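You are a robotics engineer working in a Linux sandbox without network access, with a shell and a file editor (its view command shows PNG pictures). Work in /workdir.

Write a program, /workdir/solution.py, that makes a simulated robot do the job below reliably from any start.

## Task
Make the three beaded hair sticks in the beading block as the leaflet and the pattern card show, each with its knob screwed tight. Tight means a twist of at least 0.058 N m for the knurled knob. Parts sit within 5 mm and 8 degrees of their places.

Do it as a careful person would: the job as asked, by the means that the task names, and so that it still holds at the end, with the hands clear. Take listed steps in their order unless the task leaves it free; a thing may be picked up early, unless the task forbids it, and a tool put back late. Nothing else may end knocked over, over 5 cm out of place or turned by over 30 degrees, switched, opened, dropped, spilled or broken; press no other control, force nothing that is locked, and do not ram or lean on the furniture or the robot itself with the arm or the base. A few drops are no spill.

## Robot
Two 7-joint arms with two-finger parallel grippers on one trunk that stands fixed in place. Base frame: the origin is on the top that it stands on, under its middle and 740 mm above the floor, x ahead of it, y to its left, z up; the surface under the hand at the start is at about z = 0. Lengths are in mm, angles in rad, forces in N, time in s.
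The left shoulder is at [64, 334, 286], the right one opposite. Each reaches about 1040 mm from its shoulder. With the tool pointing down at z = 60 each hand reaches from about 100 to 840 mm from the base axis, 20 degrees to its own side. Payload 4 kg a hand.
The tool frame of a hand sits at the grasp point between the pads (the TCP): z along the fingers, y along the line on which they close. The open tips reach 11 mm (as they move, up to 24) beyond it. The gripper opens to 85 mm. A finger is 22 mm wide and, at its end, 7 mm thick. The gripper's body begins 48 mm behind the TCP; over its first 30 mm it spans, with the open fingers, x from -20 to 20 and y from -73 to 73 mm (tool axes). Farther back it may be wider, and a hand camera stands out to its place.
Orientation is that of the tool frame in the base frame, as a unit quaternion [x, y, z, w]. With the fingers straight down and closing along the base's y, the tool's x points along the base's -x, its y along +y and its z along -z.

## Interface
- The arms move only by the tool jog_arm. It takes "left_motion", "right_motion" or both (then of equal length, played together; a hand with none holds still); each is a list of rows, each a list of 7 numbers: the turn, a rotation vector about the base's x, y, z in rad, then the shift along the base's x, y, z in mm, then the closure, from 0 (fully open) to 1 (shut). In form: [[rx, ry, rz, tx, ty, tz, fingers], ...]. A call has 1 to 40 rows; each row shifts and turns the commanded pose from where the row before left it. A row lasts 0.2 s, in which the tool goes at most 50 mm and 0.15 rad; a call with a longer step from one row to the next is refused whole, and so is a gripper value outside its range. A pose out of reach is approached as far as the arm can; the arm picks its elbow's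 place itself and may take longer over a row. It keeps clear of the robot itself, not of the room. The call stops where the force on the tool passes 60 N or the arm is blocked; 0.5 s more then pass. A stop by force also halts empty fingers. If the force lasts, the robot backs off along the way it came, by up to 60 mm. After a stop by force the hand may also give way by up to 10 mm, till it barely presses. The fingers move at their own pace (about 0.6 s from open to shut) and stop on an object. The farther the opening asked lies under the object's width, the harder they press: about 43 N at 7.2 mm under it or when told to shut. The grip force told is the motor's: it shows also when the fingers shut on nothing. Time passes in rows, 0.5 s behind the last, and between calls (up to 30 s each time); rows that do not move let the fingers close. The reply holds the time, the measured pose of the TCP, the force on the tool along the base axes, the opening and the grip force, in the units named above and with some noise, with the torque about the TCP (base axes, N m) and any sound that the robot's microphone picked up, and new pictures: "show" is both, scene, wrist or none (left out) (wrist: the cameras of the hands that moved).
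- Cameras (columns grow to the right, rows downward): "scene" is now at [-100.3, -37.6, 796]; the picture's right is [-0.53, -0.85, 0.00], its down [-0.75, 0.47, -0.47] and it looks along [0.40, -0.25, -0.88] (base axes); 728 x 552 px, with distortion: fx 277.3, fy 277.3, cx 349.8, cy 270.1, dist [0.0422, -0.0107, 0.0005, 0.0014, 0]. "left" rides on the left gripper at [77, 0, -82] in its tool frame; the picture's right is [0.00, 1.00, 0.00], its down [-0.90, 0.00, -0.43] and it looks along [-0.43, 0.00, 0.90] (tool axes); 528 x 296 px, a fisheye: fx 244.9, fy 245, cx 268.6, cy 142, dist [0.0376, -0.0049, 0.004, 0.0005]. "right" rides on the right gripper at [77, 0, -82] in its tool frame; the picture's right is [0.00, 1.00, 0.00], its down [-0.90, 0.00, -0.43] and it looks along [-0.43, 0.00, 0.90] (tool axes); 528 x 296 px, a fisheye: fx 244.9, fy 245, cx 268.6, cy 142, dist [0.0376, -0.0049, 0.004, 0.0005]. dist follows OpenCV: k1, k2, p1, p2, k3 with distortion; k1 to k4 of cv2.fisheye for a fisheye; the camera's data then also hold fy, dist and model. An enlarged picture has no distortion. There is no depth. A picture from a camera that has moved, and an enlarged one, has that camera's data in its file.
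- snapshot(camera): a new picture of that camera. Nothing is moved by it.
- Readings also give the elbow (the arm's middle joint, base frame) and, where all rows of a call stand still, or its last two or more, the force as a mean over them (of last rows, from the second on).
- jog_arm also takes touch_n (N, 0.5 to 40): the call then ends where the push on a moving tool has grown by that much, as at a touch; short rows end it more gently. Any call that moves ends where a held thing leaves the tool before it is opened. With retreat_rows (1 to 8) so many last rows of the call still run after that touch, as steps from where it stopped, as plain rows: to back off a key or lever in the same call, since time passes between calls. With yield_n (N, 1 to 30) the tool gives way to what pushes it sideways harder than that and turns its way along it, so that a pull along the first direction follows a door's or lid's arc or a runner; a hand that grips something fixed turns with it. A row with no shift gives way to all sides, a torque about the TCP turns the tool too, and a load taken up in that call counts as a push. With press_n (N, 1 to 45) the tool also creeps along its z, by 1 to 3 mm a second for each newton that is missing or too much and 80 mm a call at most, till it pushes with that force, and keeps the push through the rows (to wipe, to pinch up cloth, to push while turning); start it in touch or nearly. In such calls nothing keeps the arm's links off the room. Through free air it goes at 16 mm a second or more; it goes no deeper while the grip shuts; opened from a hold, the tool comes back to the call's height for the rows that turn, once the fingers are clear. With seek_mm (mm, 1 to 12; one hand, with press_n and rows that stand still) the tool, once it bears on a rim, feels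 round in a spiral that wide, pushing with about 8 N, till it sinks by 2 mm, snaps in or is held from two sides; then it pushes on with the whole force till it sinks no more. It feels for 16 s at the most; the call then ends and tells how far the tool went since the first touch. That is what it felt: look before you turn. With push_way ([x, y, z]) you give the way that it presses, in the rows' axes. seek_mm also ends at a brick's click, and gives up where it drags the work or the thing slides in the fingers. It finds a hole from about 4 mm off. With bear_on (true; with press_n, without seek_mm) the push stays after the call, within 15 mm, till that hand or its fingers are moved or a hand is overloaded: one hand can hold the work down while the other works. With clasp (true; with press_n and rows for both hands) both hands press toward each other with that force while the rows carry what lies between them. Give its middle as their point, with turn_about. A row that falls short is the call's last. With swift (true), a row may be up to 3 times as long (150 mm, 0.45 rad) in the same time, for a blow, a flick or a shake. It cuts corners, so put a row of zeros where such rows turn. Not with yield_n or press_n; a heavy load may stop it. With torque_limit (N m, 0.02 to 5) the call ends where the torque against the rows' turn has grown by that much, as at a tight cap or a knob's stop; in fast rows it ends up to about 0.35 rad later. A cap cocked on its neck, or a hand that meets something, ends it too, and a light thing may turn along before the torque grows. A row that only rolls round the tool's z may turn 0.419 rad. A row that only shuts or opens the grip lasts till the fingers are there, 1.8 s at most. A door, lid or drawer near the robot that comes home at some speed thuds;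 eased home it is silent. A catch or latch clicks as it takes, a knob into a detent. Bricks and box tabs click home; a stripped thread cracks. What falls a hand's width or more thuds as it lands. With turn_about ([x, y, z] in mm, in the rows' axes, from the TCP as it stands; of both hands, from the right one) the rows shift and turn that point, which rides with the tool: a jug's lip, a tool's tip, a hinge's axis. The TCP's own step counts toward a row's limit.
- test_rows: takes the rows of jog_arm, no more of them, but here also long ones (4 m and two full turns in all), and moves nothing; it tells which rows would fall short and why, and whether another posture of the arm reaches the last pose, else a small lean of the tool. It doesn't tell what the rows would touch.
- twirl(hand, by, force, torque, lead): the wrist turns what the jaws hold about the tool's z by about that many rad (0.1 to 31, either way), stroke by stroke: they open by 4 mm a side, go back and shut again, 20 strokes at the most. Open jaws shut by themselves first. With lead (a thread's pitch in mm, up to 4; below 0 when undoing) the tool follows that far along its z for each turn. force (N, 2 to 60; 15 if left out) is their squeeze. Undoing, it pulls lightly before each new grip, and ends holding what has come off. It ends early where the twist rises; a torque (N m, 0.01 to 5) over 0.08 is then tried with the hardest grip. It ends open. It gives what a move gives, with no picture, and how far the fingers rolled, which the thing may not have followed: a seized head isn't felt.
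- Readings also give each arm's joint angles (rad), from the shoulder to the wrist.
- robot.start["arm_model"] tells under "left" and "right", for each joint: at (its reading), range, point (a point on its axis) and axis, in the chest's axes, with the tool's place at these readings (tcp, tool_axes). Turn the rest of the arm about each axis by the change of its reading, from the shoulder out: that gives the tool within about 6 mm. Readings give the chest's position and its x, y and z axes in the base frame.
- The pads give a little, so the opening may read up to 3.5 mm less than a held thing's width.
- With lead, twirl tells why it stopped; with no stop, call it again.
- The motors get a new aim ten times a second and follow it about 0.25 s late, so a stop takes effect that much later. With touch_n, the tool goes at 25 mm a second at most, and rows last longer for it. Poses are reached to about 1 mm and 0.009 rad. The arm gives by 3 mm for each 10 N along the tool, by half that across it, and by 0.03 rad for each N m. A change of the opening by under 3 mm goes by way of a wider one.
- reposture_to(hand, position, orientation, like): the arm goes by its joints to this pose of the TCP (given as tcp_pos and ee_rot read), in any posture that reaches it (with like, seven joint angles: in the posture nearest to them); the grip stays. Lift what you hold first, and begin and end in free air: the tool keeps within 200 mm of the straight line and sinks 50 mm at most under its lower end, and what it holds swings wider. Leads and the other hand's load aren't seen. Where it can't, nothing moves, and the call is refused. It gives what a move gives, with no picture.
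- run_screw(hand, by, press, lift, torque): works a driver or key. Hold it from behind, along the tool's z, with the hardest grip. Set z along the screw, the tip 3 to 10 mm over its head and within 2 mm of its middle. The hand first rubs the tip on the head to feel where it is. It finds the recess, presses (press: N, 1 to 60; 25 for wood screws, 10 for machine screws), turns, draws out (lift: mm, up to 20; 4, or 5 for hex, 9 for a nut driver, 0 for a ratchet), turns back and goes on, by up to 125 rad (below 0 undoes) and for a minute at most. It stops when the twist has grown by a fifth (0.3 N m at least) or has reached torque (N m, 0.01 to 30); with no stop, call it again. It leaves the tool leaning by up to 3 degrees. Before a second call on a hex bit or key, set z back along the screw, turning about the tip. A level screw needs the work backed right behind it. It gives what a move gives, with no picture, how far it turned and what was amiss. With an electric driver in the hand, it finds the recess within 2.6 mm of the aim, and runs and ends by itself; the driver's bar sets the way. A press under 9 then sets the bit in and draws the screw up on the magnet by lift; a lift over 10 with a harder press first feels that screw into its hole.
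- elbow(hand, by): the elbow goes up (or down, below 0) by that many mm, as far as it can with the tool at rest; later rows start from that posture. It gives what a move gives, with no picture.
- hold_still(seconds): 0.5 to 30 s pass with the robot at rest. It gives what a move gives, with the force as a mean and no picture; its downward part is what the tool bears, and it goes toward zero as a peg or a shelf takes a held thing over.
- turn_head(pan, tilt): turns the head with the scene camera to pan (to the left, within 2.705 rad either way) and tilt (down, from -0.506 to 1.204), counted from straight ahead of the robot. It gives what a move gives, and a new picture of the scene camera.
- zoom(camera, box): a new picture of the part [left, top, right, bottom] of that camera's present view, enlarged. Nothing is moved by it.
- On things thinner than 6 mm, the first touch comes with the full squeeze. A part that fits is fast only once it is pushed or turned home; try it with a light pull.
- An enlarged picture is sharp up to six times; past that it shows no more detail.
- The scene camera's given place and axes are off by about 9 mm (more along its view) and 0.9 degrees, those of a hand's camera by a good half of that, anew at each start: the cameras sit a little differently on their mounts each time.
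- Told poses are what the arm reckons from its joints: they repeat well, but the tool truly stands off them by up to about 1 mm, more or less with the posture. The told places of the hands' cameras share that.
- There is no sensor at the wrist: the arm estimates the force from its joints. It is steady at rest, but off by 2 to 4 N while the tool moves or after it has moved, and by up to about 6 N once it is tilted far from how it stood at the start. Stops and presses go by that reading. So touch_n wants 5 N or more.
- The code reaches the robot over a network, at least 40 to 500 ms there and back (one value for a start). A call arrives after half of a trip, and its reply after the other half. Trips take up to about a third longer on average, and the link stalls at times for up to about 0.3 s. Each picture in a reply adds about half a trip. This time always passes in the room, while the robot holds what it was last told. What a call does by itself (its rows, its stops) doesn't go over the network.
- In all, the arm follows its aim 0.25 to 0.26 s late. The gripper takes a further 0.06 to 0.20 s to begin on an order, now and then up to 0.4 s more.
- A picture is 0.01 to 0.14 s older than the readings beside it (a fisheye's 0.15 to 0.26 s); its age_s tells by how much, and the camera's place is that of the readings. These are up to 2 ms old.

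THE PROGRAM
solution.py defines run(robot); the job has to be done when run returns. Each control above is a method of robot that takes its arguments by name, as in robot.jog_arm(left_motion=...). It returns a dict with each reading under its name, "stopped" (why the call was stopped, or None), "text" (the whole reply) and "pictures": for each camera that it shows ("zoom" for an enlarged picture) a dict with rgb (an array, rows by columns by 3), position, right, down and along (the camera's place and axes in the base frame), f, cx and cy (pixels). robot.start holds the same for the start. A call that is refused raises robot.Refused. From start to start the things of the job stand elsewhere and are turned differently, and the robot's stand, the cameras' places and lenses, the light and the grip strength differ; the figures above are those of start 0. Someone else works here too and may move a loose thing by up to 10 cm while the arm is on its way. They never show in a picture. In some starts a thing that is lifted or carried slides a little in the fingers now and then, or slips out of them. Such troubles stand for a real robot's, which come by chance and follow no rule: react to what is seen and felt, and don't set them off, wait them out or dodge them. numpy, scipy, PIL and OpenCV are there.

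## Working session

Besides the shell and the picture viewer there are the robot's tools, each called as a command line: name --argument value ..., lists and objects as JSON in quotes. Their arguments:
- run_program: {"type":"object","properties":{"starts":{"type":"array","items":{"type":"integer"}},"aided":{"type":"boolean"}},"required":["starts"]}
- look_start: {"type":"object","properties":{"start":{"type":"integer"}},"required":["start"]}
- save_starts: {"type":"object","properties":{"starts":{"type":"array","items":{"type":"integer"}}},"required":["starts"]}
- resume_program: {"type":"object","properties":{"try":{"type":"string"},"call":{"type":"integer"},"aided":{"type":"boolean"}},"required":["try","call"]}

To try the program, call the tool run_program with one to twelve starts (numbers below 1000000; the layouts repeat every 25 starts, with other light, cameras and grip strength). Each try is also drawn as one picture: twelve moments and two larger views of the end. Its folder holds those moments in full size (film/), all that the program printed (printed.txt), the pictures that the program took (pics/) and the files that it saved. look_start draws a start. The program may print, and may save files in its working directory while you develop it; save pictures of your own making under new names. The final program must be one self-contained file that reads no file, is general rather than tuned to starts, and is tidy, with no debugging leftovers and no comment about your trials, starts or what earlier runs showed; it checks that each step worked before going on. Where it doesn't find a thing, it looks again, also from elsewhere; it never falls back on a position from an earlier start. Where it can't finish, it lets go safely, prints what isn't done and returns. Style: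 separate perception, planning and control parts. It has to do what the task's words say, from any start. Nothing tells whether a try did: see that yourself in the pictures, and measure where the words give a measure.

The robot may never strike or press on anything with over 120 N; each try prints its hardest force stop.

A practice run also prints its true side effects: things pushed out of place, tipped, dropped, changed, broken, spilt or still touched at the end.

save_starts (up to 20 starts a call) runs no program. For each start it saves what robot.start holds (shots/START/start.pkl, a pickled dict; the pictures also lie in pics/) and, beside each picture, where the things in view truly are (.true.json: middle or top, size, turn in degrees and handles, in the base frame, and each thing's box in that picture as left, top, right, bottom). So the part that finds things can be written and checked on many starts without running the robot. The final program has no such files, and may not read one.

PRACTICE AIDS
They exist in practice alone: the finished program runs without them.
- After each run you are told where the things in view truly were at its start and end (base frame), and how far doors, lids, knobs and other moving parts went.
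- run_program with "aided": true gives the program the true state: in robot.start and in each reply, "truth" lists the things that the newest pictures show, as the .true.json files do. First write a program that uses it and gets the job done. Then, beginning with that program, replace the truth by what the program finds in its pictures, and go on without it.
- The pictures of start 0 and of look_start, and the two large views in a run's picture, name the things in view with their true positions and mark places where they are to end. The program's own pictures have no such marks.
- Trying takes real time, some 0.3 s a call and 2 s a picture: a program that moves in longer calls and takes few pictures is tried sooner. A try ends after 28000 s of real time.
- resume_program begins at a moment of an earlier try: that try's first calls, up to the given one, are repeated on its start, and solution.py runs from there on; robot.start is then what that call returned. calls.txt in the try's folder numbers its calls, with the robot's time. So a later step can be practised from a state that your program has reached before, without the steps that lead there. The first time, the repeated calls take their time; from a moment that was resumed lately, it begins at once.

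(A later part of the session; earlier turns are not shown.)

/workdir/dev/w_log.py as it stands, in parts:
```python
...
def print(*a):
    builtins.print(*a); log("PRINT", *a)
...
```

run_program --starts '[52,301,303,304,305,307,308,310,311,312,316,317]' --aided false

```text
start 52: the program ran to its end; ended at 2245 s after 1206 calls; force stops 0; side effects: none; picture: runs/043_start52/film.png
truly, at the start (base frame, mm): hair stick middle [29.0, -210.0, 20.0], turned 45.0 degrees; cube bead middle [494.0, -632.0, 15.0], turned 119.0 degrees; disc bead middle [559.0, -714.0, 5.0], turned -175.0 degrees; barrel bead middle [568.0, -457.0, 7.0], turned -116.0 degrees; hexagon bead middle [186.0, -333.0, 6.0], turned -53.0 degrees; hair stick middle [63.0, -176.0, 20.0], turned 45.0 degrees; barrel bead middle [301.0, -477.0, 7.0], turned 26.0 degrees; hexagon bead middle [330.0, -618.0, 6.0], turned -89.0 degrees; cube bead middle [268.0, -231.0, 7.0], turned -130.0 degrees; disc bead middle [235.0, -472.0, 5.0], turned -54.0 degrees; hair stick middle [97.0, -142.0, 20.0], turned 45.0 degrees; disc bead middle [461.0, -388.0, 5.0], turned 84.0 degrees; cube bead middle [283.0, -428.0, 7.0], turned 7.0 degrees; hexagon bead middle [164.0, -446.0, 6.0], turned 116.0 degrees; barrel bead middle [575.0, -503.0, 7.0], turned 179.0 degrees; knurled knob middle [472.0, -261.0, 8.0], turned 131.0 degrees
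truly, at the end (base frame, mm): hair stick middle [274.0, -333.0, 89.0], turned -22.0 degrees; cube bead middle [223.0, -282.0, 124.0], turned -151.0 degrees; disc bead middle [326.0, -387.0, 121.0], turned -150.0 degrees; barrel bead middle [325.0, -387.0, 159.0], turned -79.0 degrees; hexagon bead middle [222.0, -283.0, 160.0], turned 53.0 degrees; hair stick middle [327.0, -386.0, 89.0], turned -22.0 degrees; barrel bead middle [274.0, -333.0, 124.0], turned 46.0 degrees; hexagon bead middle [273.0, -334.0, 137.0], turned -12.0 degrees; cube bead middle [273.0, -334.0, 150.0], turned -132.0 degrees; disc bead middle [272.0, -334.0, 161.0], turned -52.0 degrees; hair stick middle [222.0, -281.0, 89.0], turned 11.0 degrees; disc bead middle [222.0, -282.0, 135.0], turned 163.0 degrees; cube bead middle [326.0, -387.0, 133.0], turned 55.0 degrees; hexagon bead middle [325.0, -387.0, 146.0], turned 114.0 degrees; barrel bead middle [222.0, -283.0, 147.0], turned -126.0 degrees; knurled knob middle [272.0, -334.0, 173.0], turned -100.0 degrees
trying again: the fingers did not shut on what they went for
trying again: the brass part is not where it was
trying again: the right hand fell short
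trying again: the knob is not on its stick
trying again: the brass part is not where it was
trying again: the brass part is not where it was
trying again: the brass part is not where it was
trying again: the brass part is not where it was
trying again: the brass part is not where it was
trying again: the brass part is not where it was
trying again: the brass part is not where it was
trying again: the brass part is not where it was
stick 1 is done
stick 2 is done
stick 3 is done

start 301: the program ran to its end; ended at 1444 s after 783 calls; force stops 0; side effects: none; picture: runs/043_start301/film.png
truly, at the start (base frame, mm): hair stick middle [29.0, -210.0, 20.0], turned 45.0 degrees; cube bead middle [366.0, -676.0, 7.0], turned -113.0 degrees; disc bead middle [488.0, -438.0, 5.0], turned -91.0 degrees; barrel bead middle [406.0, -338.0, 7.0], turned 66.0 degrees; hexagon bead middle [553.0, -670.0, 6.0], turned -13.0 degrees; hair stick middle [63.0, -176.0, 20.0], turned 45.0 degrees; barrel bead middle [341.0, -465.0, 7.0], turned 161.0 degrees; hexagon bead middle [455.0, -408.0, 6.0], turned 97.0 degrees; cube bead middle [452.0, -518.0, 15.0], turned -36.0 degrees; disc bead middle [605.0, -551.0, 5.0], turned 34.0 degrees; hair stick middle [97.0, -142.0, 20.0], turned 45.0 degrees; disc bead middle [183.0, -391.0, 5.0], turned 108.0 degrees; cube bead middle [278.0, -204.0, 7.0], turned 17.0 degrees; hexagon bead middle [299.0, -478.0, 6.0], turned 64.0 degrees; barrel bead middle [627.0, -665.0, 7.0], turned 147.0 degrees; knurled knob middle [285.0, -634.0, 8.0], turned -39.0 degrees
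truly, at the end (base frame, mm): hair stick middle [277.0, -332.0, 89.0], turned -19.0 degrees; cube bead middle [223.0, -277.0, 124.0], turned -59.0 degrees; disc bead middle [223.0, -277.0, 135.0], turned -77.0 degrees; barrel bead middle [223.0, -276.0, 147.0], turned 18.0 degrees; hexagon bead middle [279.0, -332.0, 137.0], turned -6.0 degrees; hair stick middle [330.0, -385.0, 89.0], turned -29.0 degrees; barrel bead middle [279.0, -332.0, 124.0], turned -143.0 degrees; hexagon bead middle [223.0, -276.0, 160.0], turned 144.0 degrees; cube bead middle [279.0, -332.0, 150.0], turned -36.0 degrees; disc bead middle [279.0, -332.0, 161.0], turned 107.0 degrees; hair stick middle [223.0, -278.0, 89.0], turned -75.0 degrees; disc bead middle [330.0, -386.0, 121.0], turned 135.0 degrees; cube bead middle [330.0, -386.0, 133.0], turned -46.0 degrees; hexagon bead middle [330.0, -386.0, 146.0], turned 104.0 degrees; barrel bead middle [330.0, -386.0, 159.0], turned -169.0 degrees; knurled knob middle [279.0, -332.0, 173.0], turned 119.0 degrees
trying again: the right hand was stopped: stopped (right hand): the held thing left the tool; the commanded pose is now the measured one
trying again: something is in the way of the fingers
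stick 1 is done
stick 2 is done
stick 3 is done

start 303: the program ran to its end; ended at 1606 s after 797 calls; force stops 0; side effects: none; picture: runs/043_start303/film.png
truly, at the start (base frame, mm): hair stick middle [29.0, -210.0, 20.0], turned 45.0 degrees; cube bead middle [605.0, -658.0, 7.0], turned 55.0 degrees; disc bead middle [462.0, -403.0, 5.0], turned 170.0 degrees; barrel bead middle [259.0, -616.0, 7.0], turned -149.0 degrees; hexagon bead middle [332.0, -680.0, 6.0], turned 58.0 degrees; hair stick middle [63.0, -176.0, 20.0], turned 45.0 degrees; barrel bead middle [245.0, -432.0, 7.0], turned -170.0 degrees; hexagon bead middle [281.0, -492.0, 6.0], turned 139.0 degrees; cube bead middle [391.0, -703.0, 7.0], turned 157.0 degrees; disc bead middle [134.0, -265.0, 5.0], turned -159.0 degrees; hair stick middle [97.0, -142.0, 20.0], turned 45.0 degrees; disc bead middle [587.0, -759.0, 5.0], turned -120.0 degrees; cube bead middle [404.0, -337.0, 7.0], turned -38.0 degrees; hexagon bead middle [540.0, -467.0, 6.0], turned -169.0 degrees; barrel bead middle [387.0, -553.0, 15.0], turned 55.0 degrees; knurled knob middle [210.0, -350.0, 8.0], turned -162.0 degrees
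truly, at the end (base frame, mm): hair stick middle [278.0, -332.0, 89.0], turned -109.0 degrees; cube bead middle [280.0, -333.0, 150.0], turned -72.0 degrees; disc bead middle [328.0, -387.0, 121.0], turned 153.0 degrees; barrel bead middle [328.0, -388.0, 159.0], turned -153.0 degrees; hexagon bead middle [279.0, -333.0, 137.0], turned -10.0 degrees; hair stick middle [328.0, -387.0, 89.0], turned -45.0 degrees; barrel bead middle [279.0, -332.0, 124.0], turned 111.0 degrees; hexagon bead middle [223.0, -275.0, 160.0], turned 152.0 degrees; cube bead middle [223.0, -277.0, 124.0], turned -149.0 degrees; disc bead middle [280.0, -333.0, 161.0], turned -132.0 degrees; hair stick middle [223.0, -277.0, 89.0], turned -71.0 degrees; disc bead middle [223.0, -276.0, 135.0], turned -104.0 degrees; cube bead middle [328.0, -388.0, 133.0], turned -62.0 degrees; hexagon bead middle [328.0, -388.0, 146.0], turned 147.0 degrees; barrel bead middle [223.0, -276.0, 147.0], turned 104.0 degrees; knurled knob middle [280.0, -333.0, 173.0], turned 33.0 degrees
trying again: the blue part is not where it was
stick 1 is done
stick 2 is done
stick 3 is done

start 304: the program ran to its end; ended at 1860 s after 916 calls; force stops 0; side effects: none; picture: runs/043_start304/film.png
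truly, at the start (base frame, mm): hair stick middle [29.0, -210.0, 20.0], turned 45.0 degrees; cube bead middle [304.0, -451.0, 7.0], turned -169.0 degrees; disc bead middle [574.0, -766.0, 5.0], turned -27.0 degrees; barrel bead middle [505.0, -594.0, 15.0], turned 129.0 degrees; hexagon bead middle [347.0, -664.0, 6.0], turned 77.0 degrees; hair stick middle [63.0, -176.0, 20.0], turned 45.0 degrees; barrel bead middle [421.0, -332.0, 7.0], turned 159.0 degrees; hexagon bead middle [625.0, -677.0, 6.0], turned 95.0 degrees; cube bead middle [430.0, -715.0, 7.0], turned 162.0 degrees; disc bead middle [182.0, -411.0, 5.0], turned 119.0 degrees; hair stick middle [97.0, -142.0, 20.0], turned 45.0 degrees; disc bead middle [216.0, -356.0, 5.0], turned -65.0 degrees; cube bead middle [347.0, -293.0, 7.0], turned 161.0 degrees; hexagon bead middle [153.0, -516.0, 6.0], turned -115.0 degrees; barrel bead middle [157.0, -364.0, 7.0], turned -162.0 degrees; knurled knob middle [383.0, -695.0, 8.0], turned -49.0 degrees
truly, at the end (base frame, mm): hair stick middle [276.0, -330.0, 89.0], turned -45.0 degrees; cube bead middle [275.0, -329.0, 150.0], turned -152.0 degrees; disc bead middle [328.0, -383.0, 121.0], turned -80.0 degrees; barrel bead middle [223.0, -276.0, 147.0], turned -176.0 degrees; hexagon bead middle [275.0, -329.0, 137.0], turned 89.0 degrees; hair stick middle [329.0, -384.0, 89.0], turned -35.0 degrees; barrel bead middle [275.0, -330.0, 124.0], turned 159.0 degrees; hexagon bead middle [223.0, -276.0, 160.0], turned -3.0 degrees; cube bead middle [223.0, -277.0, 124.0], turned -150.0 degrees; disc bead middle [275.0, -329.0, 161.0], turned 86.0 degrees; hair stick middle [223.0, -277.0, 89.0], turned -76.0 degrees; disc bead middle [223.0, -276.0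, 135.0], turned -3.0 degrees; cube bead middle [328.0, -382.0, 133.0], turned 60.0 degrees; hexagon bead middle [328.0, -382.0, 146.0], turned 169.0 degrees; barrel bead middle [328.0, -382.0, 159.0], turned -29.0 degrees; knurled knob middle [223.0, -275.0, 173.0], turned 105.0 degrees
trying again: the right hand was stopped: stopped (right hand): the held thing left the tool; the commanded pose is now the measured one
trying again: the white part is not where it was
trying again: the white part is not where it was
trying again: the white part is not where it was
trying again: the right hand was stopped: stopped in row 6 (right hand): the held thing left the tool; the commanded pose is now the measured one
stick 1 is done
stick 2 is done
stick 3 is done

start 305: the program ran to its end; ended at 1382 s after 785 calls; force stops 0; side effects: none; picture: runs/043_start305/film.png
truly, at the start (base frame, mm): hair stick middle [29.0, -210.0, 20.0], turned 45.0 degrees; cube bead middle [256.0, -576.0, 7.0], turned 16.0 degrees; disc bead middle [222.0, -404.0, 5.0], turned 152.0 degrees; barrel bead middle [369.0, -336.0, 7.0], turned 149.0 degrees; hexagon bead middle [262.0, -526.0, 6.0], turned 29.0 degrees; hair stick middle [63.0, -176.0, 20.0], turned 45.0 degrees; barrel bead middle [559.0, -717.0, 7.0], turned 14.0 degrees; hexagon bead middle [314.0, -459.0, 6.0], turned -49.0 degrees; cube bead middle [409.0, -493.0, 15.0], turned -22.0 degrees; disc bead middle [473.0, -600.0, 13.0], turned -155.0 degrees; hair stick middle [97.0, -142.0, 20.0], turned 45.0 degrees; disc bead middle [495.0, -469.0, 5.0], turned 127.0 degrees; cube bead middle [332.0, -290.0, 7.0], turned -136.0 degrees; hexagon bead middle [344.0, -665.0, 6.0], turned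 -94.0 degrees; barrel bead middle [114.0, -430.0, 7.0], turned -130.0 degrees; knurled knob middle [434.0, -362.0, 8.0], turned 103.0 degrees
truly, at the end (base frame, mm): hair stick middle [274.0, -333.0, 89.0], turned -22.0 degrees; cube bead middle [220.0, -281.0, 124.0], turned 53.0 degrees; disc bead middle [220.0, -281.0, 135.0], turned 148.0 degrees; barrel bead middle [220.0, -281.0, 147.0], turned 161.0 degrees; hexagon bead middle [273.0, -333.0, 137.0], turned 116.0 degrees; hair stick middle [328.0, -387.0, 89.0], turned -28.0 degrees; barrel bead middle [274.0, -333.0, 124.0], turned 71.0 degrees; hexagon bead middle [219.0, -281.0, 160.0], turned -20.0 degrees; cube bead middle [273.0, -333.0, 150.0], turned 54.0 degrees; disc bead middle [273.0, -333.0, 161.0], turned -114.0 degrees; hair stick middle [221.0, -280.0, 89.0], turned -60.0 degrees; disc bead middle [328.0, -388.0, 121.0], turned 144.0 degrees; cube bead middle [327.0, -388.0, 133.0], turned -149.0 degrees; hexagon bead middle [326.0, -389.0, 146.0], turned 81.0 degrees; barrel bead middle [326.0, -389.0, 159.0], turned -60.0 degrees; knurled knob middle [326.0, -389.0, 173.0], turned 175.0 degrees
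trying again: the white part is not where it was
trying again: the green part is not where it was
stick 1 is done
stick 2 is done
stick 3 is done

start 307: the program ran to its end; ended at 1532 s after 826 calls; force stops 0; side effects: none; picture: runs/043_start307/film.png
truly, at the start (base frame, mm): hair stick middle [29.0, -210.0, 20.0], turned 45.0 degrees; cube bead middle [447.0, -355.0, 7.0], turned 126.0 degrees; disc bead middle [296.0, -249.0, 5.0], turned -19.0 degrees; barrel bead middle [640.0, -588.0, 7.0], turned 174.0 degrees; hexagon bead middle [360.0, -288.0, 6.0], turned 135.0 degrees; hair stick middle [63.0, -176.0, 20.0], turned 45.0 degrees; barrel bead middle [515.0, -486.0, 7.0], turned 169.0 degrees; hexagon bead middle [527.0, -449.0, 6.0], turned 133.0 degrees; cube bead middle [623.0, -686.0, 7.0], turned 10.0 degrees; disc bead middle [131.0, -401.0, 5.0], turned -67.0 degrees; hair stick middle [97.0, -142.0, 20.0], turned 45.0 degrees; disc bead middle [587.0, -496.0, 5.0], turned 126.0 degrees; cube bead middle [410.0, -550.0, 15.0], turned 22.0 degrees; hexagon bead middle [165.0, -441.0, 6.0], turned -11.0 degrees; barrel bead middle [305.0, -623.0, 7.0], turned -23.0 degrees; knurled knob middle [369.0, -733.0, 8.0], turned -70.0 degrees
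truly, at the end (base frame, mm): hair stick middle [274.0, -334.0, 89.0], turned -28.0 degrees; cube bead middle [223.0, -283.0, 124.0], turned 136.0 degrees; disc bead middle [329.0, -390.0, 121.0], turned -72.0 degrees; barrel bead middle [223.0, -284.0, 147.0], turned -177.0 degrees; hexagon bead middle [273.0, -335.0, 137.0], turned 114.0 degrees; hair stick middle [329.0, -388.0, 89.0], turned -30.0 degrees; barrel bead middle [274.0, -335.0, 124.0], turned -137.0 degrees; hexagon bead middle [223.0, -285.0, 160.0], turned 163.0 degrees; cube bead middle [273.0, -335.0, 150.0], turned 53.0 degrees; disc bead middle [273.0, -336.0, 161.0], turned 4.0 degrees; hair stick middle [223.0, -282.0, 89.0], turned -61.0 degrees; disc bead middle [222.0, -284.0, 135.0], turned 144.0 degrees; cube bead middle [329.0, -390.0, 133.0], turned 44.0 degrees; hexagon bead middle [329.0, -391.0, 146.0], turned -17.0 degrees; barrel bead middle [328.0, -392.0, 159.0], turned -34.0 degrees; knurled knob middle [328.0, -392.0, 173.0], turned 40.0 degrees
trying again: the right hand was stopped: stopped (right hand): the held thing left the tool; the commanded pose is now the measured one
stick 1 is done
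stick 2 is done
stick 3 is done

start 308: the program ran to its end; ended at 1877 s after 835 calls; force stops 0; side effects: none; picture: runs/043_start308/film.png
truly, at the start (base frame, mm): hair stick middle [29.0, -210.0, 20.0], turned 45.0 degrees; cube bead middle [213.0, -413.0, 7.0], turned 162.0 degrees; disc bead middle [265.0, -404.0, 5.0], turned -29.0 degrees; barrel bead middle [449.0, -428.0, 7.0], turned 154.0 degrees; hexagon bead middle [628.0, -516.0, 6.0], turned 150.0 degrees; hair stick middle [63.0, -176.0, 20.0], turned 45.0 degrees; barrel bead middle [459.0, -363.0, 7.0], turned 127.0 degrees; hexagon bead middle [414.0, -315.0, 6.0], turned 29.0 degrees; cube bead middle [421.0, -572.0, 15.0], turned 127.0 degrees; disc bead middle [455.0, -792.0, 5.0], turned -134.0 degrees; hair stick middle [97.0, -142.0, 20.0], turned 45.0 degrees; disc bead middle [301.0, -615.0, 5.0], turned 92.0 degrees; cube bead middle [275.0, -463.0, 7.0], turned -111.0 degrees; hexagon bead middle [626.0, -583.0, 6.0], turned 97.0 degrees; barrel bead middle [182.0, -452.0, 7.0], turned 91.0 degrees; knurled knob middle [545.0, -473.0, 8.0], turned -161.0 degrees
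truly, at the end (base frame, mm): hair stick middle [275.0, -331.0, 89.0], turned -44.0 degrees; cube bead middle [275.0, -330.0, 150.0], turned 120.0 degrees; disc bead middle [224.0, -277.0, 135.0], turned 0.0 degrees; barrel bead middle [330.0, -382.0, 159.0], turned 162.0 degrees; hexagon bead middle [224.0, -276.0, 160.0], turned -150.0 degrees; hair stick middle [329.0, -384.0, 89.0], turned -34.0 degrees; barrel bead middle [275.0, -330.0, 124.0], turned 131.0 degrees; hexagon bead middle [275.0, -330.0, 137.0], turned 31.0 degrees; cube bead middle [224.0, -277.0, 124.0], turned 121.0 degrees; disc bead middle [275.0, -329.0, 161.0], turned -106.0 degrees; hair stick middle [223.0, -277.0, 89.0], turned -75.0 degrees; disc bead middle [329.0, -383.0, 121.0], turned 132.0 degrees; cube bead middle [329.0, -382.0, 133.0], turned -49.0 degrees; hexagon bead middle [329.0, -382.0, 146.0], turned 101.0 degrees; barrel bead middle [224.0, -276.0, 147.0], turned 115.0 degrees; knurled knob middle [274.0, -329.0, 173.0], turned -36.0 degrees
trying again: the fingers did not shut on what they went for
trying again: the teal part is not where it was
trying again: the right hand was stopped: stopped in row 1 (right hand): the held thing left the tool; the commanded pose is now the measured one
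stick 1 is done
stick 2 is done
stick 3 is done

start 310: the program ran to its end; ended at 1776 s after 889 calls; force stops 0; side effects: none; picture: runs/043_start310/film.png
truly, at the start (base frame, mm): hair stick middle [29.0, -210.0, 20.0], turned 45.0 degrees; cube bead middle [148.0, -337.0, 7.0], turned -152.0 degrees; disc bead middle [462.0, -384.0, 5.0], turned 54.0 degrees; barrel bead middle [454.0, -504.0, 15.0], turned -67.0 degrees; hexagon bead middle [208.0, -364.0, 6.0], turned 151.0 degrees; hair stick middle [63.0, -176.0, 20.0], turned 45.0 degrees; barrel bead middle [364.0, -698.0, 7.0], turned -101.0 degrees; hexagon bead middle [400.0, -728.0, 6.0], turned 154.0 degrees; cube bead middle [225.0, -493.0, 7.0], turned 50.0 degrees; disc bead middle [272.0, -482.0, 5.0], turned -56.0 degrees; hair stick middle [97.0, -142.0, 20.0], turned 45.0 degrees; disc bead middle [526.0, -404.0, 5.0], turned -13.0 degrees; cube bead middle [205.0, -199.0, 7.0], turned 61.0 degrees; hexagon bead middle [270.0, -572.0, 6.0], turned -55.0 degrees; barrel bead middle [293.0, -443.0, 7.0], turned -54.0 degrees; knurled knob middle [633.0, -477.0, 8.0], turned -23.0 degrees
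truly, at the end (base frame, mm): hair stick middle [277.0, -331.0, 89.0], turned -49.0 degrees; cube bead middle [277.0, -330.0, 150.0], turned 171.0 degrees; disc bead middle [329.0, -382.0, 121.0], turned 132.0 degrees; barrel bead middle [329.0, -381.0, 159.0], turned -78.0 degrees; hexagon bead middle [222.0, -277.0, 160.0], turned 173.0 degrees; hair stick middle [329.0, -383.0, 89.0], turned 71.0 degrees; barrel bead middle [277.0, -331.0, 124.0], turned -87.0 degrees; hexagon bead middle [277.0, -330.0, 137.0], turned -164.0 degrees; cube bead middle [222.0, -277.0, 124.0], turned -132.0 degrees; disc bead middle [277.0, -330.0, 161.0], turned 96.0 degrees; hair stick middle [223.0, -278.0, 89.0], turned 41.0 degrees; disc bead middle [222.0, -277.0, 135.0], turned 69.0 degrees; cube bead middle [329.0, -381.0, 133.0], turned 40.0 degrees; hexagon bead middle [329.0, -381.0, 146.0], turned 44.0 degrees; barrel bead middle [222.0, -277.0, 147.0], turned 99.0 degrees; knurled knob middle [330.0, -380.0, 173.0], turned 9.0 degrees
trying again: the knob does not get tight
stick 1 is done
stick 2 is done
stick 3 is done

start 311: the program ran to its end; ended at 1759 s after 869 calls; force stops 0; side effects: none; picture: runs/043_start311/film.png
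truly, at the start (base frame, mm): hair stick middle [29.0, -210.0, 20.0], turned 45.0 degrees; cube bead middle [533.0, -472.0, 7.0], turned 19.0 degrees; disc bead middle [459.0, -485.0, 13.0], turned 41.0 degrees; barrel bead middle [412.0, -730.0, 7.0], turned -44.0 degrees; hexagon bead middle [161.0, -480.0, 6.0], turned 143.0 degrees; hair stick middle [63.0, -176.0, 20.0], turned 45.0 degrees; barrel bead middle [205.0, -495.0, 7.0], turned 162.0 degrees; hexagon bead middle [270.0, -438.0, 6.0], turned 83.0 degrees; cube bead middle [374.0, -532.0, 15.0], turned 73.0 degrees; disc bead middle [336.0, -293.0, 5.0], turned -102.0 degrees; hair stick middle [97.0, -142.0, 20.0], turned 45.0 degrees; disc bead middle [233.0, -457.0, 5.0], turned 70.0 degrees; cube bead middle [513.0, -590.0, 15.0], turned -67.0 degrees; hexagon bead middle [436.0, -304.0, 6.0], turned -142.0 degrees; barrel bead middle [549.0, -769.0, 7.0], turned -175.0 degrees; knurled knob middle [570.0, -541.0, 8.0], turned -87.0 degrees
truly, at the end (base frame, mm): hair stick middle [275.0, -334.0, 89.0], turned -37.0 degrees; cube bead middle [225.0, -279.0, 124.0], turned 50.0 degrees; disc bead middle [225.0, -279.0, 135.0], turned 105.0 degrees; barrel bead middle [225.0, -279.0, 147.0], turned 20.0 degrees; hexagon bead middle [275.0, -334.0, 137.0], turned 165.0 degrees; hair stick middle [329.0, -387.0, 89.0], turned 106.0 degrees; barrel bead middle [275.0, -334.0, 124.0], turned 132.0 degrees; hexagon bead middle [225.0, -280.0, 160.0], turned 108.0 degrees; cube bead middle [275.0, -334.0, 150.0], turned 132.0 degrees; disc bead middle [275.0, -334.0, 161.0], turned -136.0 degrees; hair stick middle [224.0, -279.0, 89.0], turned -60.0 degrees; disc bead middle [329.0, -389.0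, 121.0], turned -165.0 degrees; cube bead middle [328.0, -389.0, 133.0], turned 83.0 degrees; hexagon bead middle [327.0, -389.0, 146.0], turned -47.0 degrees; barrel bead middle [327.0, -390.0, 159.0], turned 102.0 degrees; knurled knob middle [275.0, -335.0, 173.0], turned 83.0 degrees
trying again: the knob does not get tight
stick 1 is done
stick 2 is done
stick 3 is done

start 312: the program ran to its end; ended at 1408 s after 716 calls; force stops 0; side effects: none; picture: runs/043_start312/film.png
truly, at the start (base frame, mm): hair stick middle [29.0, -210.0, 20.0], turned 45.0 degrees; cube bead middle [300.0, -496.0, 7.0], turned -51.0 degrees; disc bead middle [402.0, -378.0, 5.0], turned 99.0 degrees; barrel bead middle [339.0, -691.0, 7.0], turned -118.0 degrees; hexagon bead middle [422.0, -773.0, 6.0], turned 169.0 degrees; hair stick middle [63.0, -176.0, 20.0], turned 45.0 degrees; barrel bead middle [256.0, -588.0, 7.0], turned 12.0 degrees; hexagon bead middle [468.0, -440.0, 6.0], turned -166.0 degrees; cube bead middle [192.0, -402.0, 7.0], turned -21.0 degrees; disc bead middle [394.0, -308.0, 5.0], turned -148.0 degrees; hair stick middle [97.0, -142.0, 20.0], turned 45.0 degrees; disc bead middle [605.0, -584.0, 5.0], turned -125.0 degrees; cube bead middle [646.0, -621.0, 7.0], turned 19.0 degrees; hexagon bead middle [302.0, -268.0, 6.0], turned 116.0 degrees; barrel bead middle [319.0, -534.0, 15.0], turned 29.0 degrees; knurled knob middle [672.0, -512.0, 8.0], turned -158.0 degrees
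truly, at the end (base frame, mm): hair stick middle [276.0, -332.0, 89.0], turned -43.0 degrees; cube bead middle [277.0, -331.0, 150.0], turned -143.0 degrees; disc bead middle [329.0, -381.0, 121.0], turned -143.0 degrees; barrel bead middle [221.0, -277.0, 147.0], turned -84.0 degrees; hexagon bead middle [277.0, -331.0, 137.0], turned 112.0 degrees; hair stick middle [329.0, -383.0, 89.0], turned -33.0 degrees; barrel bead middle [276.0, -331.0, 124.0], turned -7.0 degrees; hexagon bead middle [221.0, -277.0, 160.0], turned 163.0 degrees; cube bead middle [222.0, -278.0, 124.0], turned -60.0 degrees; disc bead middle [277.0, -331.0, 161.0], turned -99.0 degrees; hair stick middle [222.0, -278.0, 89.0], turned -64.0 degrees; disc bead middle [222.0, -277.0, 135.0], turned -54.0 degrees; cube bead middle [329.0, -381.0, 133.0], turned 163.0 degrees; hexagon bead middle [329.0, -381.0, 146.0], turned -146.0 degrees; barrel bead middle [329.0, -380.0, 159.0], turned 9.0 degrees; knurled knob middle [329.0, -380.0, 173.0], turned 17.0 degrees
stick 1 is done
stick 2 is done
stick 3 is done

start 316: the program ran to its end; ended at 1667 s after 814 calls; force stops 0; side effects: none; picture: runs/043_start316/film.png
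truly, at the start (base frame, mm): hair stick middle [29.0, -210.0, 20.0], turned 45.0 degrees; cube bead middle [270.0, -521.0, 7.0], turned 51.0 degrees; disc bead middle [314.0, -274.0, 5.0], turned 131.0 degrees; barrel bead middle [460.0, -392.0, 7.0], turned 148.0 degrees; hexagon bead middle [270.0, -618.0, 6.0], turned 27.0 degrees; hair stick middle [63.0, -176.0, 20.0], turned 45.0 degrees; barrel bead middle [401.0, -385.0, 7.0], turned -45.0 degrees; hexagon bead middle [366.0, -272.0, 6.0], turned -93.0 degrees; cube bead middle [275.0, -243.0, 7.0], turned 101.0 degrees; disc bead middle [616.0, -678.0, 5.0], turned -42.0 degrees; hair stick middle [97.0, -142.0, 20.0], turned 45.0 degrees; disc bead middle [372.0, -540.0, 13.0], turned 57.0 degrees; cube bead middle [191.0, -334.0, 7.0], turned 84.0 degrees; hexagon bead middle [244.0, -464.0, 6.0], turned 59.0 degrees; barrel bead middle [605.0, -567.0, 7.0], turned -57.0 degrees; knurled knob middle [459.0, -645.0, 16.0], turned -27.0 degrees
truly, at the end (base frame, mm): hair stick middle [275.0, -334.0, 89.0], turned 1.0 degrees; cube bead middle [222.0, -278.0, 124.0], turned 133.0 degrees; disc bead middle [223.0, -278.0, 135.0], turned 122.0 degrees; barrel bead middle [223.0, -277.0, 147.0], turned 179.0 degrees; hexagon bead middle [274.0, -335.0, 137.0], turned 103.0 degrees; hair stick middle [331.0, -385.0, 89.0], turned -30.0 degrees; barrel bead middle [275.0, -335.0, 124.0], turned -60.0 degrees; hexagon bead middle [223.0, -278.0, 160.0], turned -71.0 degrees; cube bead middle [274.0, -336.0, 150.0], turned 43.0 degrees; disc bead middle [274.0, -336.0, 161.0], turned -1.0 degrees; hair stick middle [223.0, -278.0, 89.0], turned -55.0 degrees; disc bead middle [333.0, -386.0, 121.0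], turned 57.0 degrees; cube bead middle [333.0, -386.0, 133.0], turned 44.0 degrees; hexagon bead middle [333.0, -386.0, 146.0], turned 103.0 degrees; barrel bead middle [334.0, -386.0, 159.0], turned -44.0 degrees; knurled knob middle [223.0, -278.0, 173.0], turned 63.0 degrees
trying again: the green part is not where it was
stick 1 is done
stick 2 is done
stick 3 is done

start 317: the program ran to its end; ended at 1562 s after 729 calls; force stops 0; side effects: none; picture: runs/043_start317/film.png
truly, at the start (base frame, mm): hair stick middle [29.0, -210.0, 20.0], turned 45.0 degrees; cube bead middle [613.0, -654.0, 7.0], turned 6.0 degrees; disc bead middle [412.0, -522.0, 13.0], turned -40.0 degrees; barrel bead middle [416.0, -345.0, 7.0], turned -12.0 degrees; hexagon bead middle [298.0, -486.0, 6.0], turned -87.0 degrees; hair stick middle [63.0, -176.0, 20.0], turned 45.0 degrees; barrel bead middle [338.0, -634.0, 7.0], turned 36.0 degrees; hexagon bead middle [569.0, -545.0, 6.0], turned 114.0 degrees; cube bead middle [357.0, -305.0, 7.0], turned 64.0 degrees; disc bead middle [253.0, -420.0, 5.0], turned 173.0 degrees; hair stick middle [97.0, -142.0, 20.0], turned 45.0 degrees; disc bead middle [461.0, -473.0, 9.0], turned 180.0 degrees; cube bead middle [505.0, -640.0, 15.0], turned -78.0 degrees; hexagon bead middle [322.0, -598.0, 6.0], turned 35.0 degrees; barrel bead middle [377.0, -723.0, 7.0], turned 171.0 degrees; knurled knob middle [234.0, -591.0, 8.0], turned 15.0 degrees
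truly, at the end (base frame, mm): hair stick middle [275.0, -331.0, 89.0], turned -46.0 degrees; cube bead middle [274.0, -331.0, 150.0], turned 36.0 degrees; disc bead middle [331.0, -386.0, 121.0], turned -1.0 degrees; barrel bead middle [332.0, -386.0, 159.0], turned -16.0 degrees; hexagon bead middle [224.0, -277.0, 160.0], turned -75.0 degrees; hair stick middle [331.0, -385.0, 89.0], turned -32.0 degrees; barrel bead middle [275.0, -331.0, 124.0], turned 74.0 degrees; hexagon bead middle [274.0, -331.0, 137.0], turned 157.0 degrees; cube bead middle [224.0, -277.0, 124.0], turned 55.0 degrees; disc bead middle [274.0, -331.0, 161.0], turned 165.0 degrees; hair stick middle [223.0, -278.0, 89.0], turned -56.0 degrees; disc bead middle [224.0, -277.0, 135.0], turned 166.0 degrees; cube bead middle [331.0, -386.0, 133.0], turned -38.0 degrees; hexagon bead middle [331.0, -386.0, 146.0], turned 104.0 degrees; barrel bead middle [224.0, -277.0, 147.0], turned -177.0 degrees; knurled knob middle [224.0, -277.0, 173.0], turned -141.0 degrees
trying again: the white part is not where it was
trying again: neither hand can get at the white part
stick 1 is done
stick 2 is done
stick 3 is done
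```

```bash
cd /workdir; md5sum solution.py; python - <<'E'
from PIL import Image, ImageDraw
import numpy as np
S=[52,301,303,304,305,307,308,310,311,312,316,317]
im=Image.open('runs/043_start52/film.png'); print(im.size)
for k,grp in enumerate([S[:6],S[6:]]):
    tiles=[]
    for s in grp:
        a=np.array(Image.open(f'runs/043_start{s}/film.png').convert('RGB'))[600:,640:]
        t=Image.fromarray(a); ImageDraw.Draw(t).text((5,25),f'START {s}',fill=(255,0,0)); tiles.append(np.array(t))
    sheet=np.vstack([np.hstack(tiles[:3]),np.hstack(tiles[3:])])
    Image.fromarray(sheet).save(f'dev/end043_{k}.png'); print(sheet.shape)
E
ls runs/043_start52 runs/043_start52/film
```

```text
a4789f5c9beae9885712f8267e1c3d9f  solution.py
(1280, 1000)
(800, 1920, 3)
(800, 1920, 3)
runs/043_start52:
calls.txt
film
film.png
pics
printed.txt
solution.py

runs/043_start52/film:
00_0s.png
01_54s.png
02_127s.png
03_205s.png
04_319s.png
05_492s.png
06_758s.png
07_935s.png
08_1153s.png
09_1426s.png
10_1851s.png
11_2245s.png
```

View /workdir/runs/043_start52/film.png

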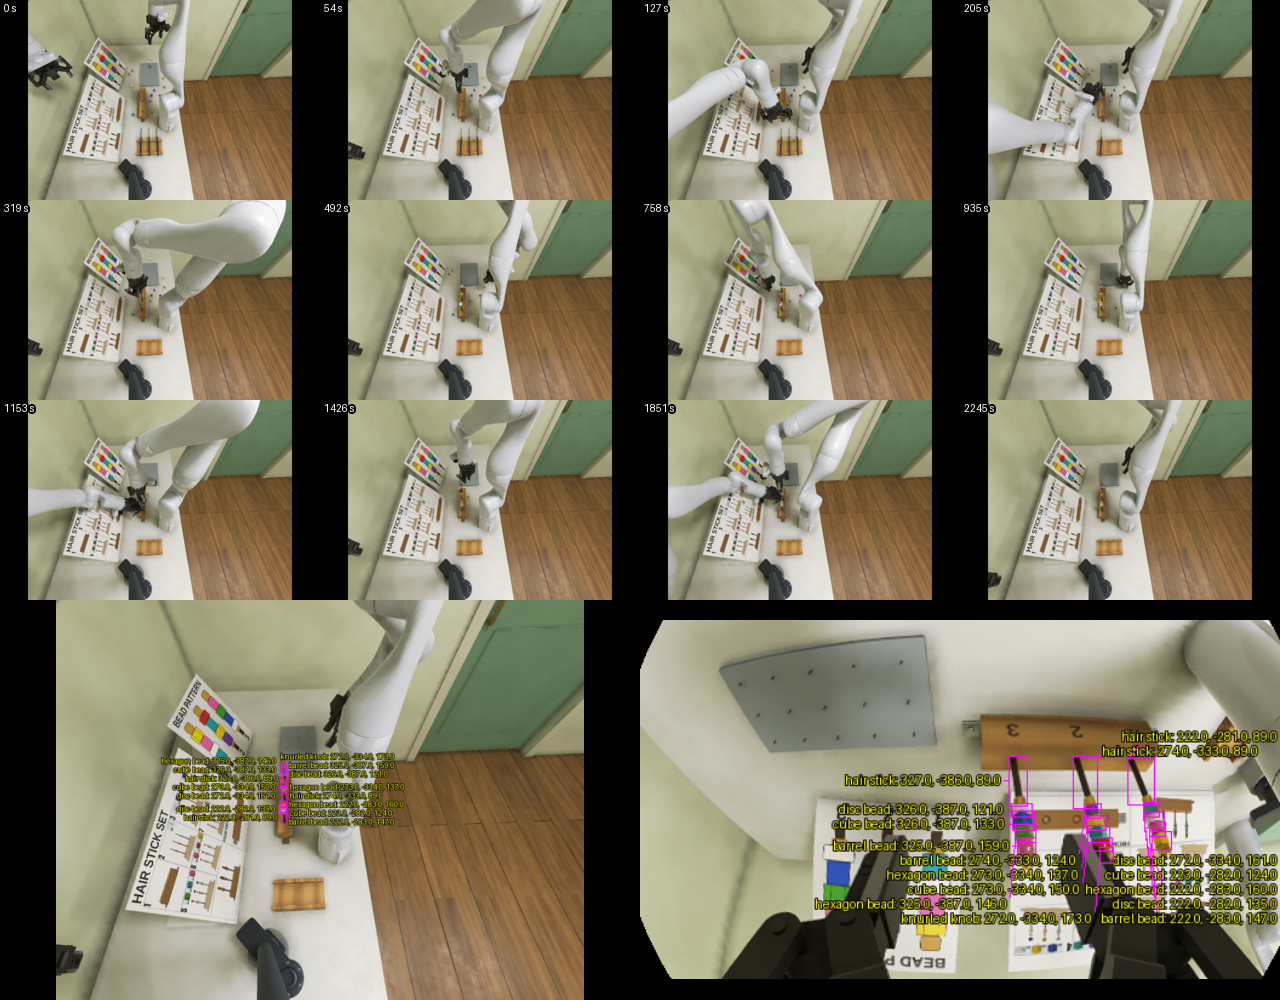

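View /workdir/dev/end043_0.png

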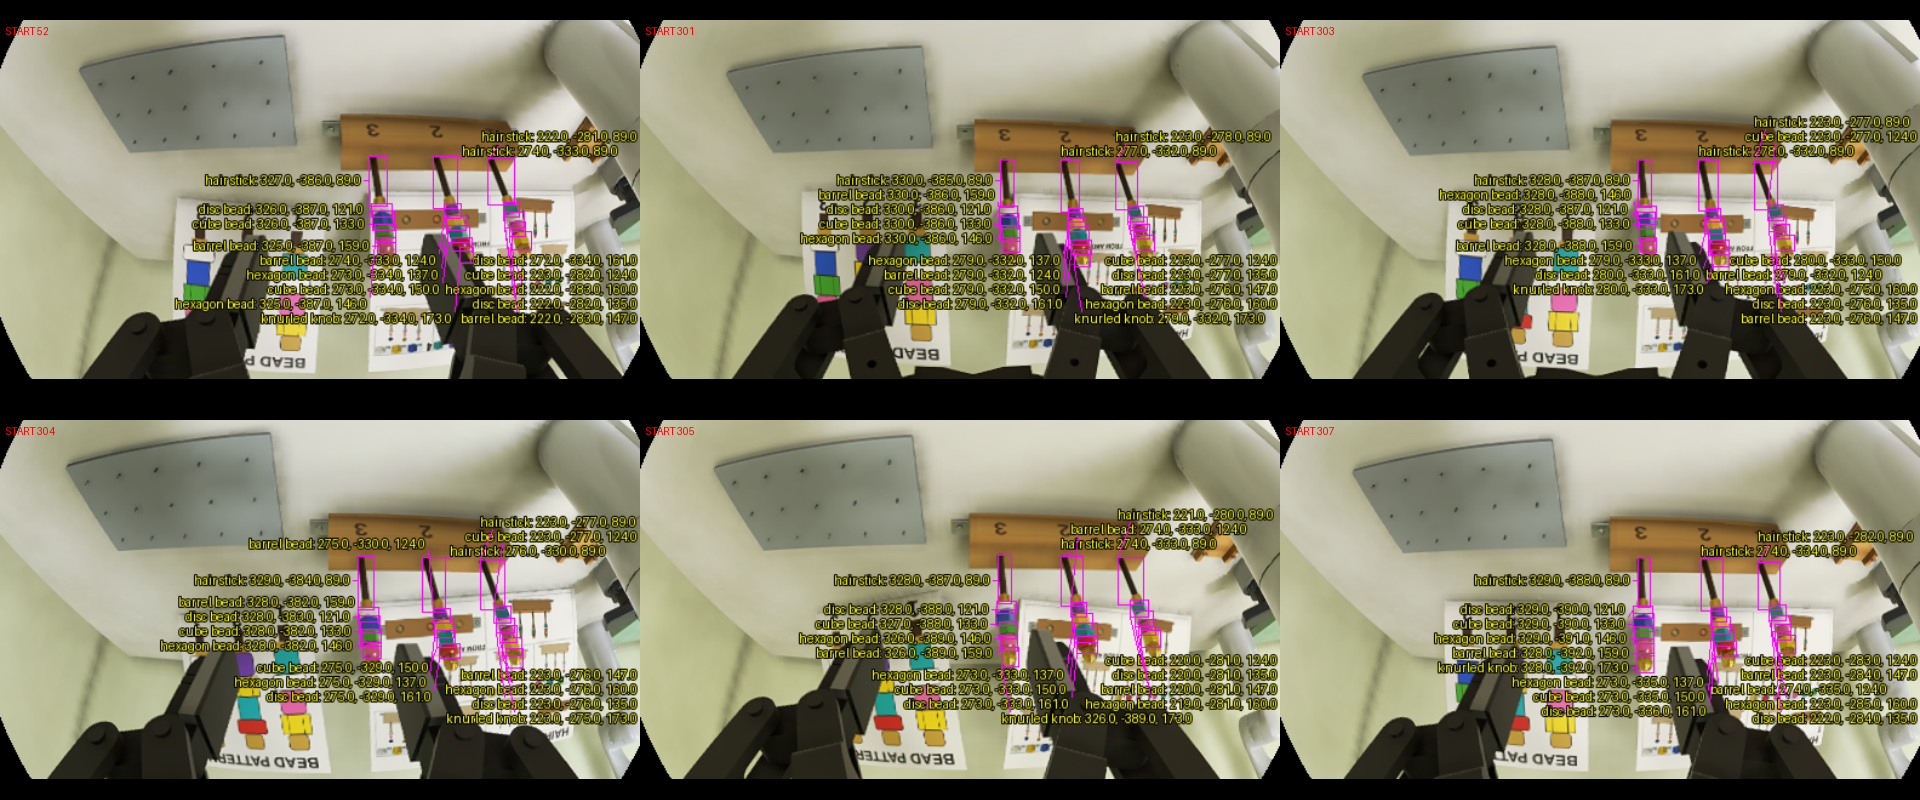

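View /workdir/dev/end043_1.png

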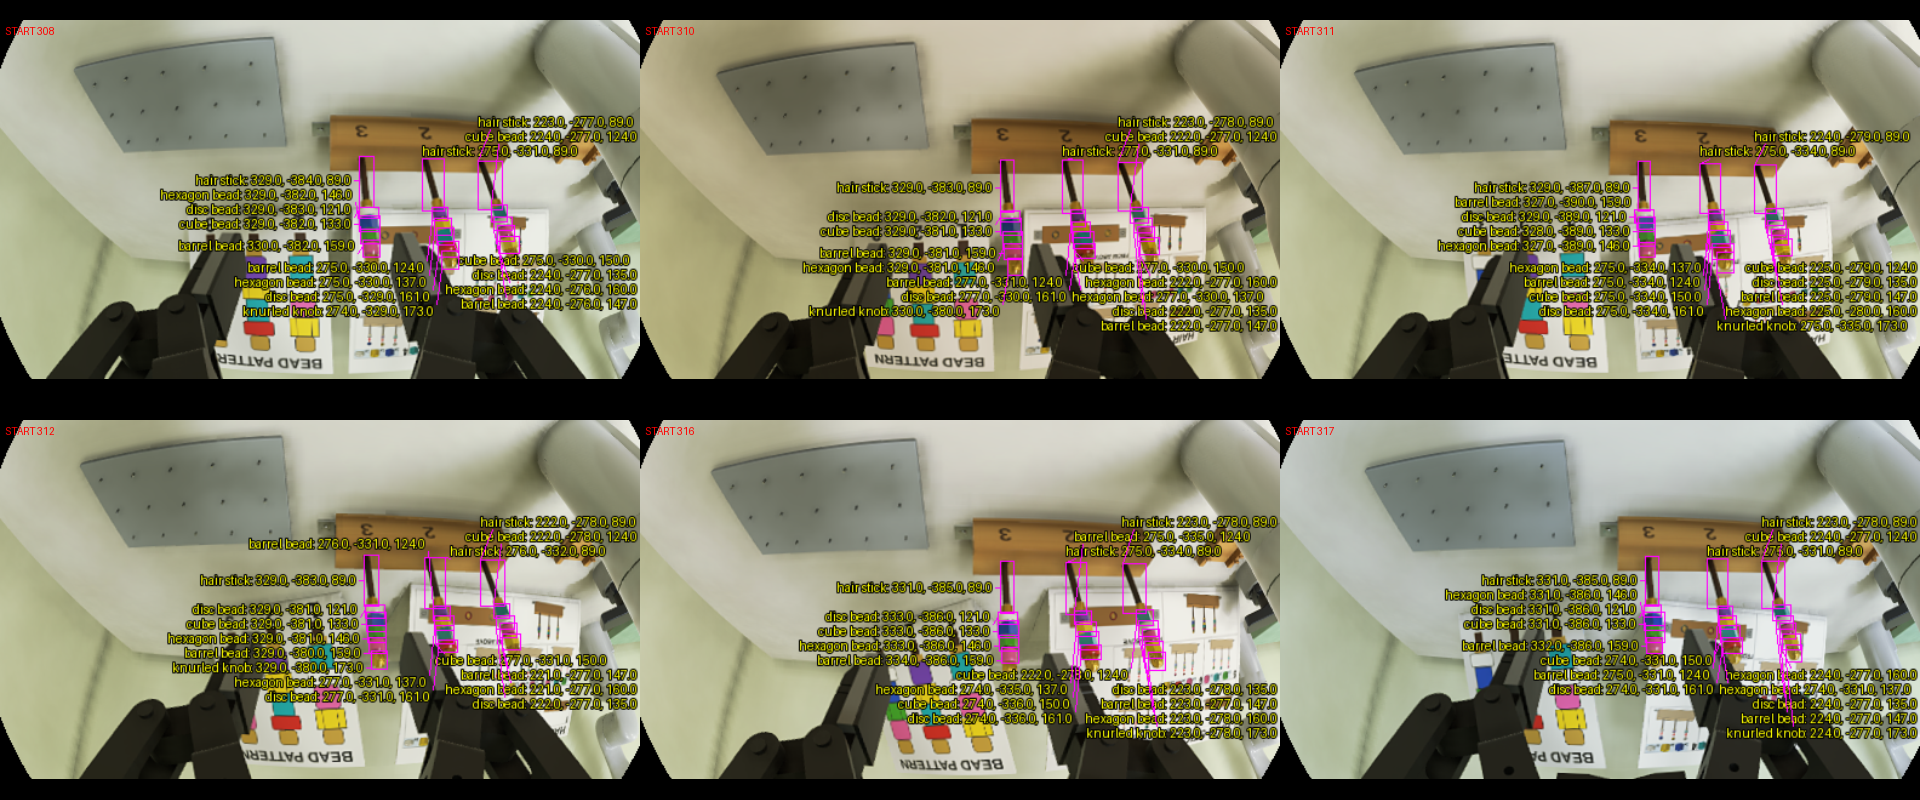

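```bash
cd /workdir; for s in 52 301 303 304 305 307 308 310 311 312 316 317; do echo "== $s"; ls runs/043_start$s/pics | wc -l; ls runs/043_start$s/pics | grep png | sort -n | tail -8 | tr '\n' ' '; echo; done; tail -30 runs/043_start52/calls.txt | cut -c1-220; cat dev/pq.py
```

```text
== 52
412
1182_zoom.png 1199_zoom.png 1204_zoom.png 1222_zoom.png 1242_zoom.png 1245_zoom.png 1263_zoom.png 1266_zoom.png 
== 301
258
755_zoom.png 770_zoom.png 775_zoom.png 793_zoom.png 807_zoom.png 810_zoom.png 830_zoom.png 833_zoom.png 
== 303
244
774_zoom.png 789_zoom.png 794_zoom.png 812_zoom.png 823_zoom.png 826_zoom.png 846_zoom.png 849_zoom.png 
== 304
316
900_zoom.png 914_zoom.png 919_zoom.png 935_zoom.png 947_zoom.png 950_zoom.png 969_zoom.png 972_zoom.png 
== 305
242
752_zoom.png 767_zoom.png 772_zoom.png 789_zoom.png 810_zoom.png 813_zoom.png 832_zoom.png 835_zoom.png 
== 307
260
795_zoom.png 810_zoom.png 815_zoom.png 833_zoom.png 852_zoom.png 855_zoom.png 875_zoom.png 878_zoom.png 
== 308
272
816_zoom.png 833_zoom.png 838_zoom.png 855_zoom.png 867_zoom.png 870_zoom.png 888_zoom.png 891_zoom.png 
== 310
254
883_zoom.png 886_zoom.png 911_zoom.png 914_zoom.png 928_zoom.png 931_zoom.png 940_zoom.png 943_zoom.png 
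== 311
270
856_zoom.png 859_zoom.png 870_zoom.png 873_zoom.png 899_zoom.png 902_zoom.png 921_zoom.png 924_zoom.png 
== 312
224
694_zoom.png 709_zoom.png 714_zoom.png 731_zoom.png 743_zoom.png 746_zoom.png 765_zoom.png 768_zoom.png 
== 316
242
785_zoom.png 801_zoom.png 806_zoom.png 823_zoom.png 842_zoom.png 845_zoom.png 863_zoom.png 866_zoom.png 
== 317
232
707_zoom.png 722_zoom.png 727_zoom.png 743_zoom.png 755_zoom.png 758_zoom.png 777_zoom.png 780_zoom.png 
1177 2102.6 s jog_arm
1178 2112.9 s jog_arm
1179 2122.8 s jog_arm
1180 2132.7 s jog_arm
1181 2142.5 s jog_arm
1182 2152.4 s jog_arm
1183 2162.2 s jog_arm
1184 2172.1 s jog_arm
1185 2182.1 s jog_arm
1186 2185.7 s jog_arm
1187 2201.5 s twirl
1188 2202.9 s jog_arm
1189 2215.2 s twirl
1190 2216.5 s jog_arm
1191 2218.0 s jog_arm
1192 2219.3 s hold_still
1193 2219.5 s zoom
1194 2221.9 s jog_arm
1195 2223.0 s hold_still
1196 2223.2 s zoom
1197 2225.1 s jog_arm
1198 2226.3 s jog_arm
1199 2228.2 s jog_arm
1200 2229.3 s jog_arm
1201 2231.1 s jog_arm
1202 2235.5 s reposture_to
1203 2236.8 s jog_arm
1204 2238.8 s jog_arm
1205 2243.3 s reposture_to
1206 2244.6 s jog_arm
exec(open('/workdir/dev/lib.py').read())
def shots(run):
    F=sorted(glob.glob(f'/workdir/runs/{run}/pics/*.png'),key=lambda f:int(f.split('/')[-1].split('_')[0]))[3:]; k=0; out={}
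    for line in open(f'/workdir/runs/{run}/calls.txt'):
        w=line.split()
        if len(w)>3 and w[3] in('snapshot','zoom'): out[int(w[0])]=F[k]; k+=1
    return out
if __name__=='__main__':
    run=sys.argv[1]; S=shots(run); ims=[]
    for a in sys.argv[2:]:
        lo,hi=(map(int,a.split('-')) if '-' in a else (int(a),int(a)))
        for n in S:
            if lo<=n<=hi:
                im=cv2.imread(S[n]); im=cv2.resize(im,None,fx=260/im.shape[0],fy=260/im.shape[0])[:,:260] if im.shape[0]==im.shape[1] else cv2.resize(im,(260,146))
                cv2.putText(im,str(n),(3,13),0,.45,(0,0,255),1); ims.append(im)
    sheet(ims,min(5,len(ims)))
```

```bash
cd /workdir; grep -n "twirl\|TIGHT\|does not get tight\|def .*knob\|def .*tight\|def .*screw" solution.py | head -60
```

```text
220:TIGHT = 0.058
1018:def measure_knob(hole, seat, views):
1026:def measure_gap(hole, knob, bead, views):
1305:    def tightness(self, gap):
1867:    def twirl(self, **arguments):
1869:        stopped = self._read(self.robot.twirl(hand=self.side, **arguments))
2533:    TWIST = 1.3 * TIGHT
2544:    def add_knob(self, stack):
2565:    def screw_on(self, stack, hold):
2638:    def find_knob(self, stack):
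2652:    def centre_on_knob(self, stack):
2675:            if "twist" in (self.turner.twirl(by=turn, force=60, torque=self.TWIST, lead=THREAD_PITCH) or ""):
2680:    def tighten(self, stack):
2688:        raise Trouble("the knob does not get tight")
```

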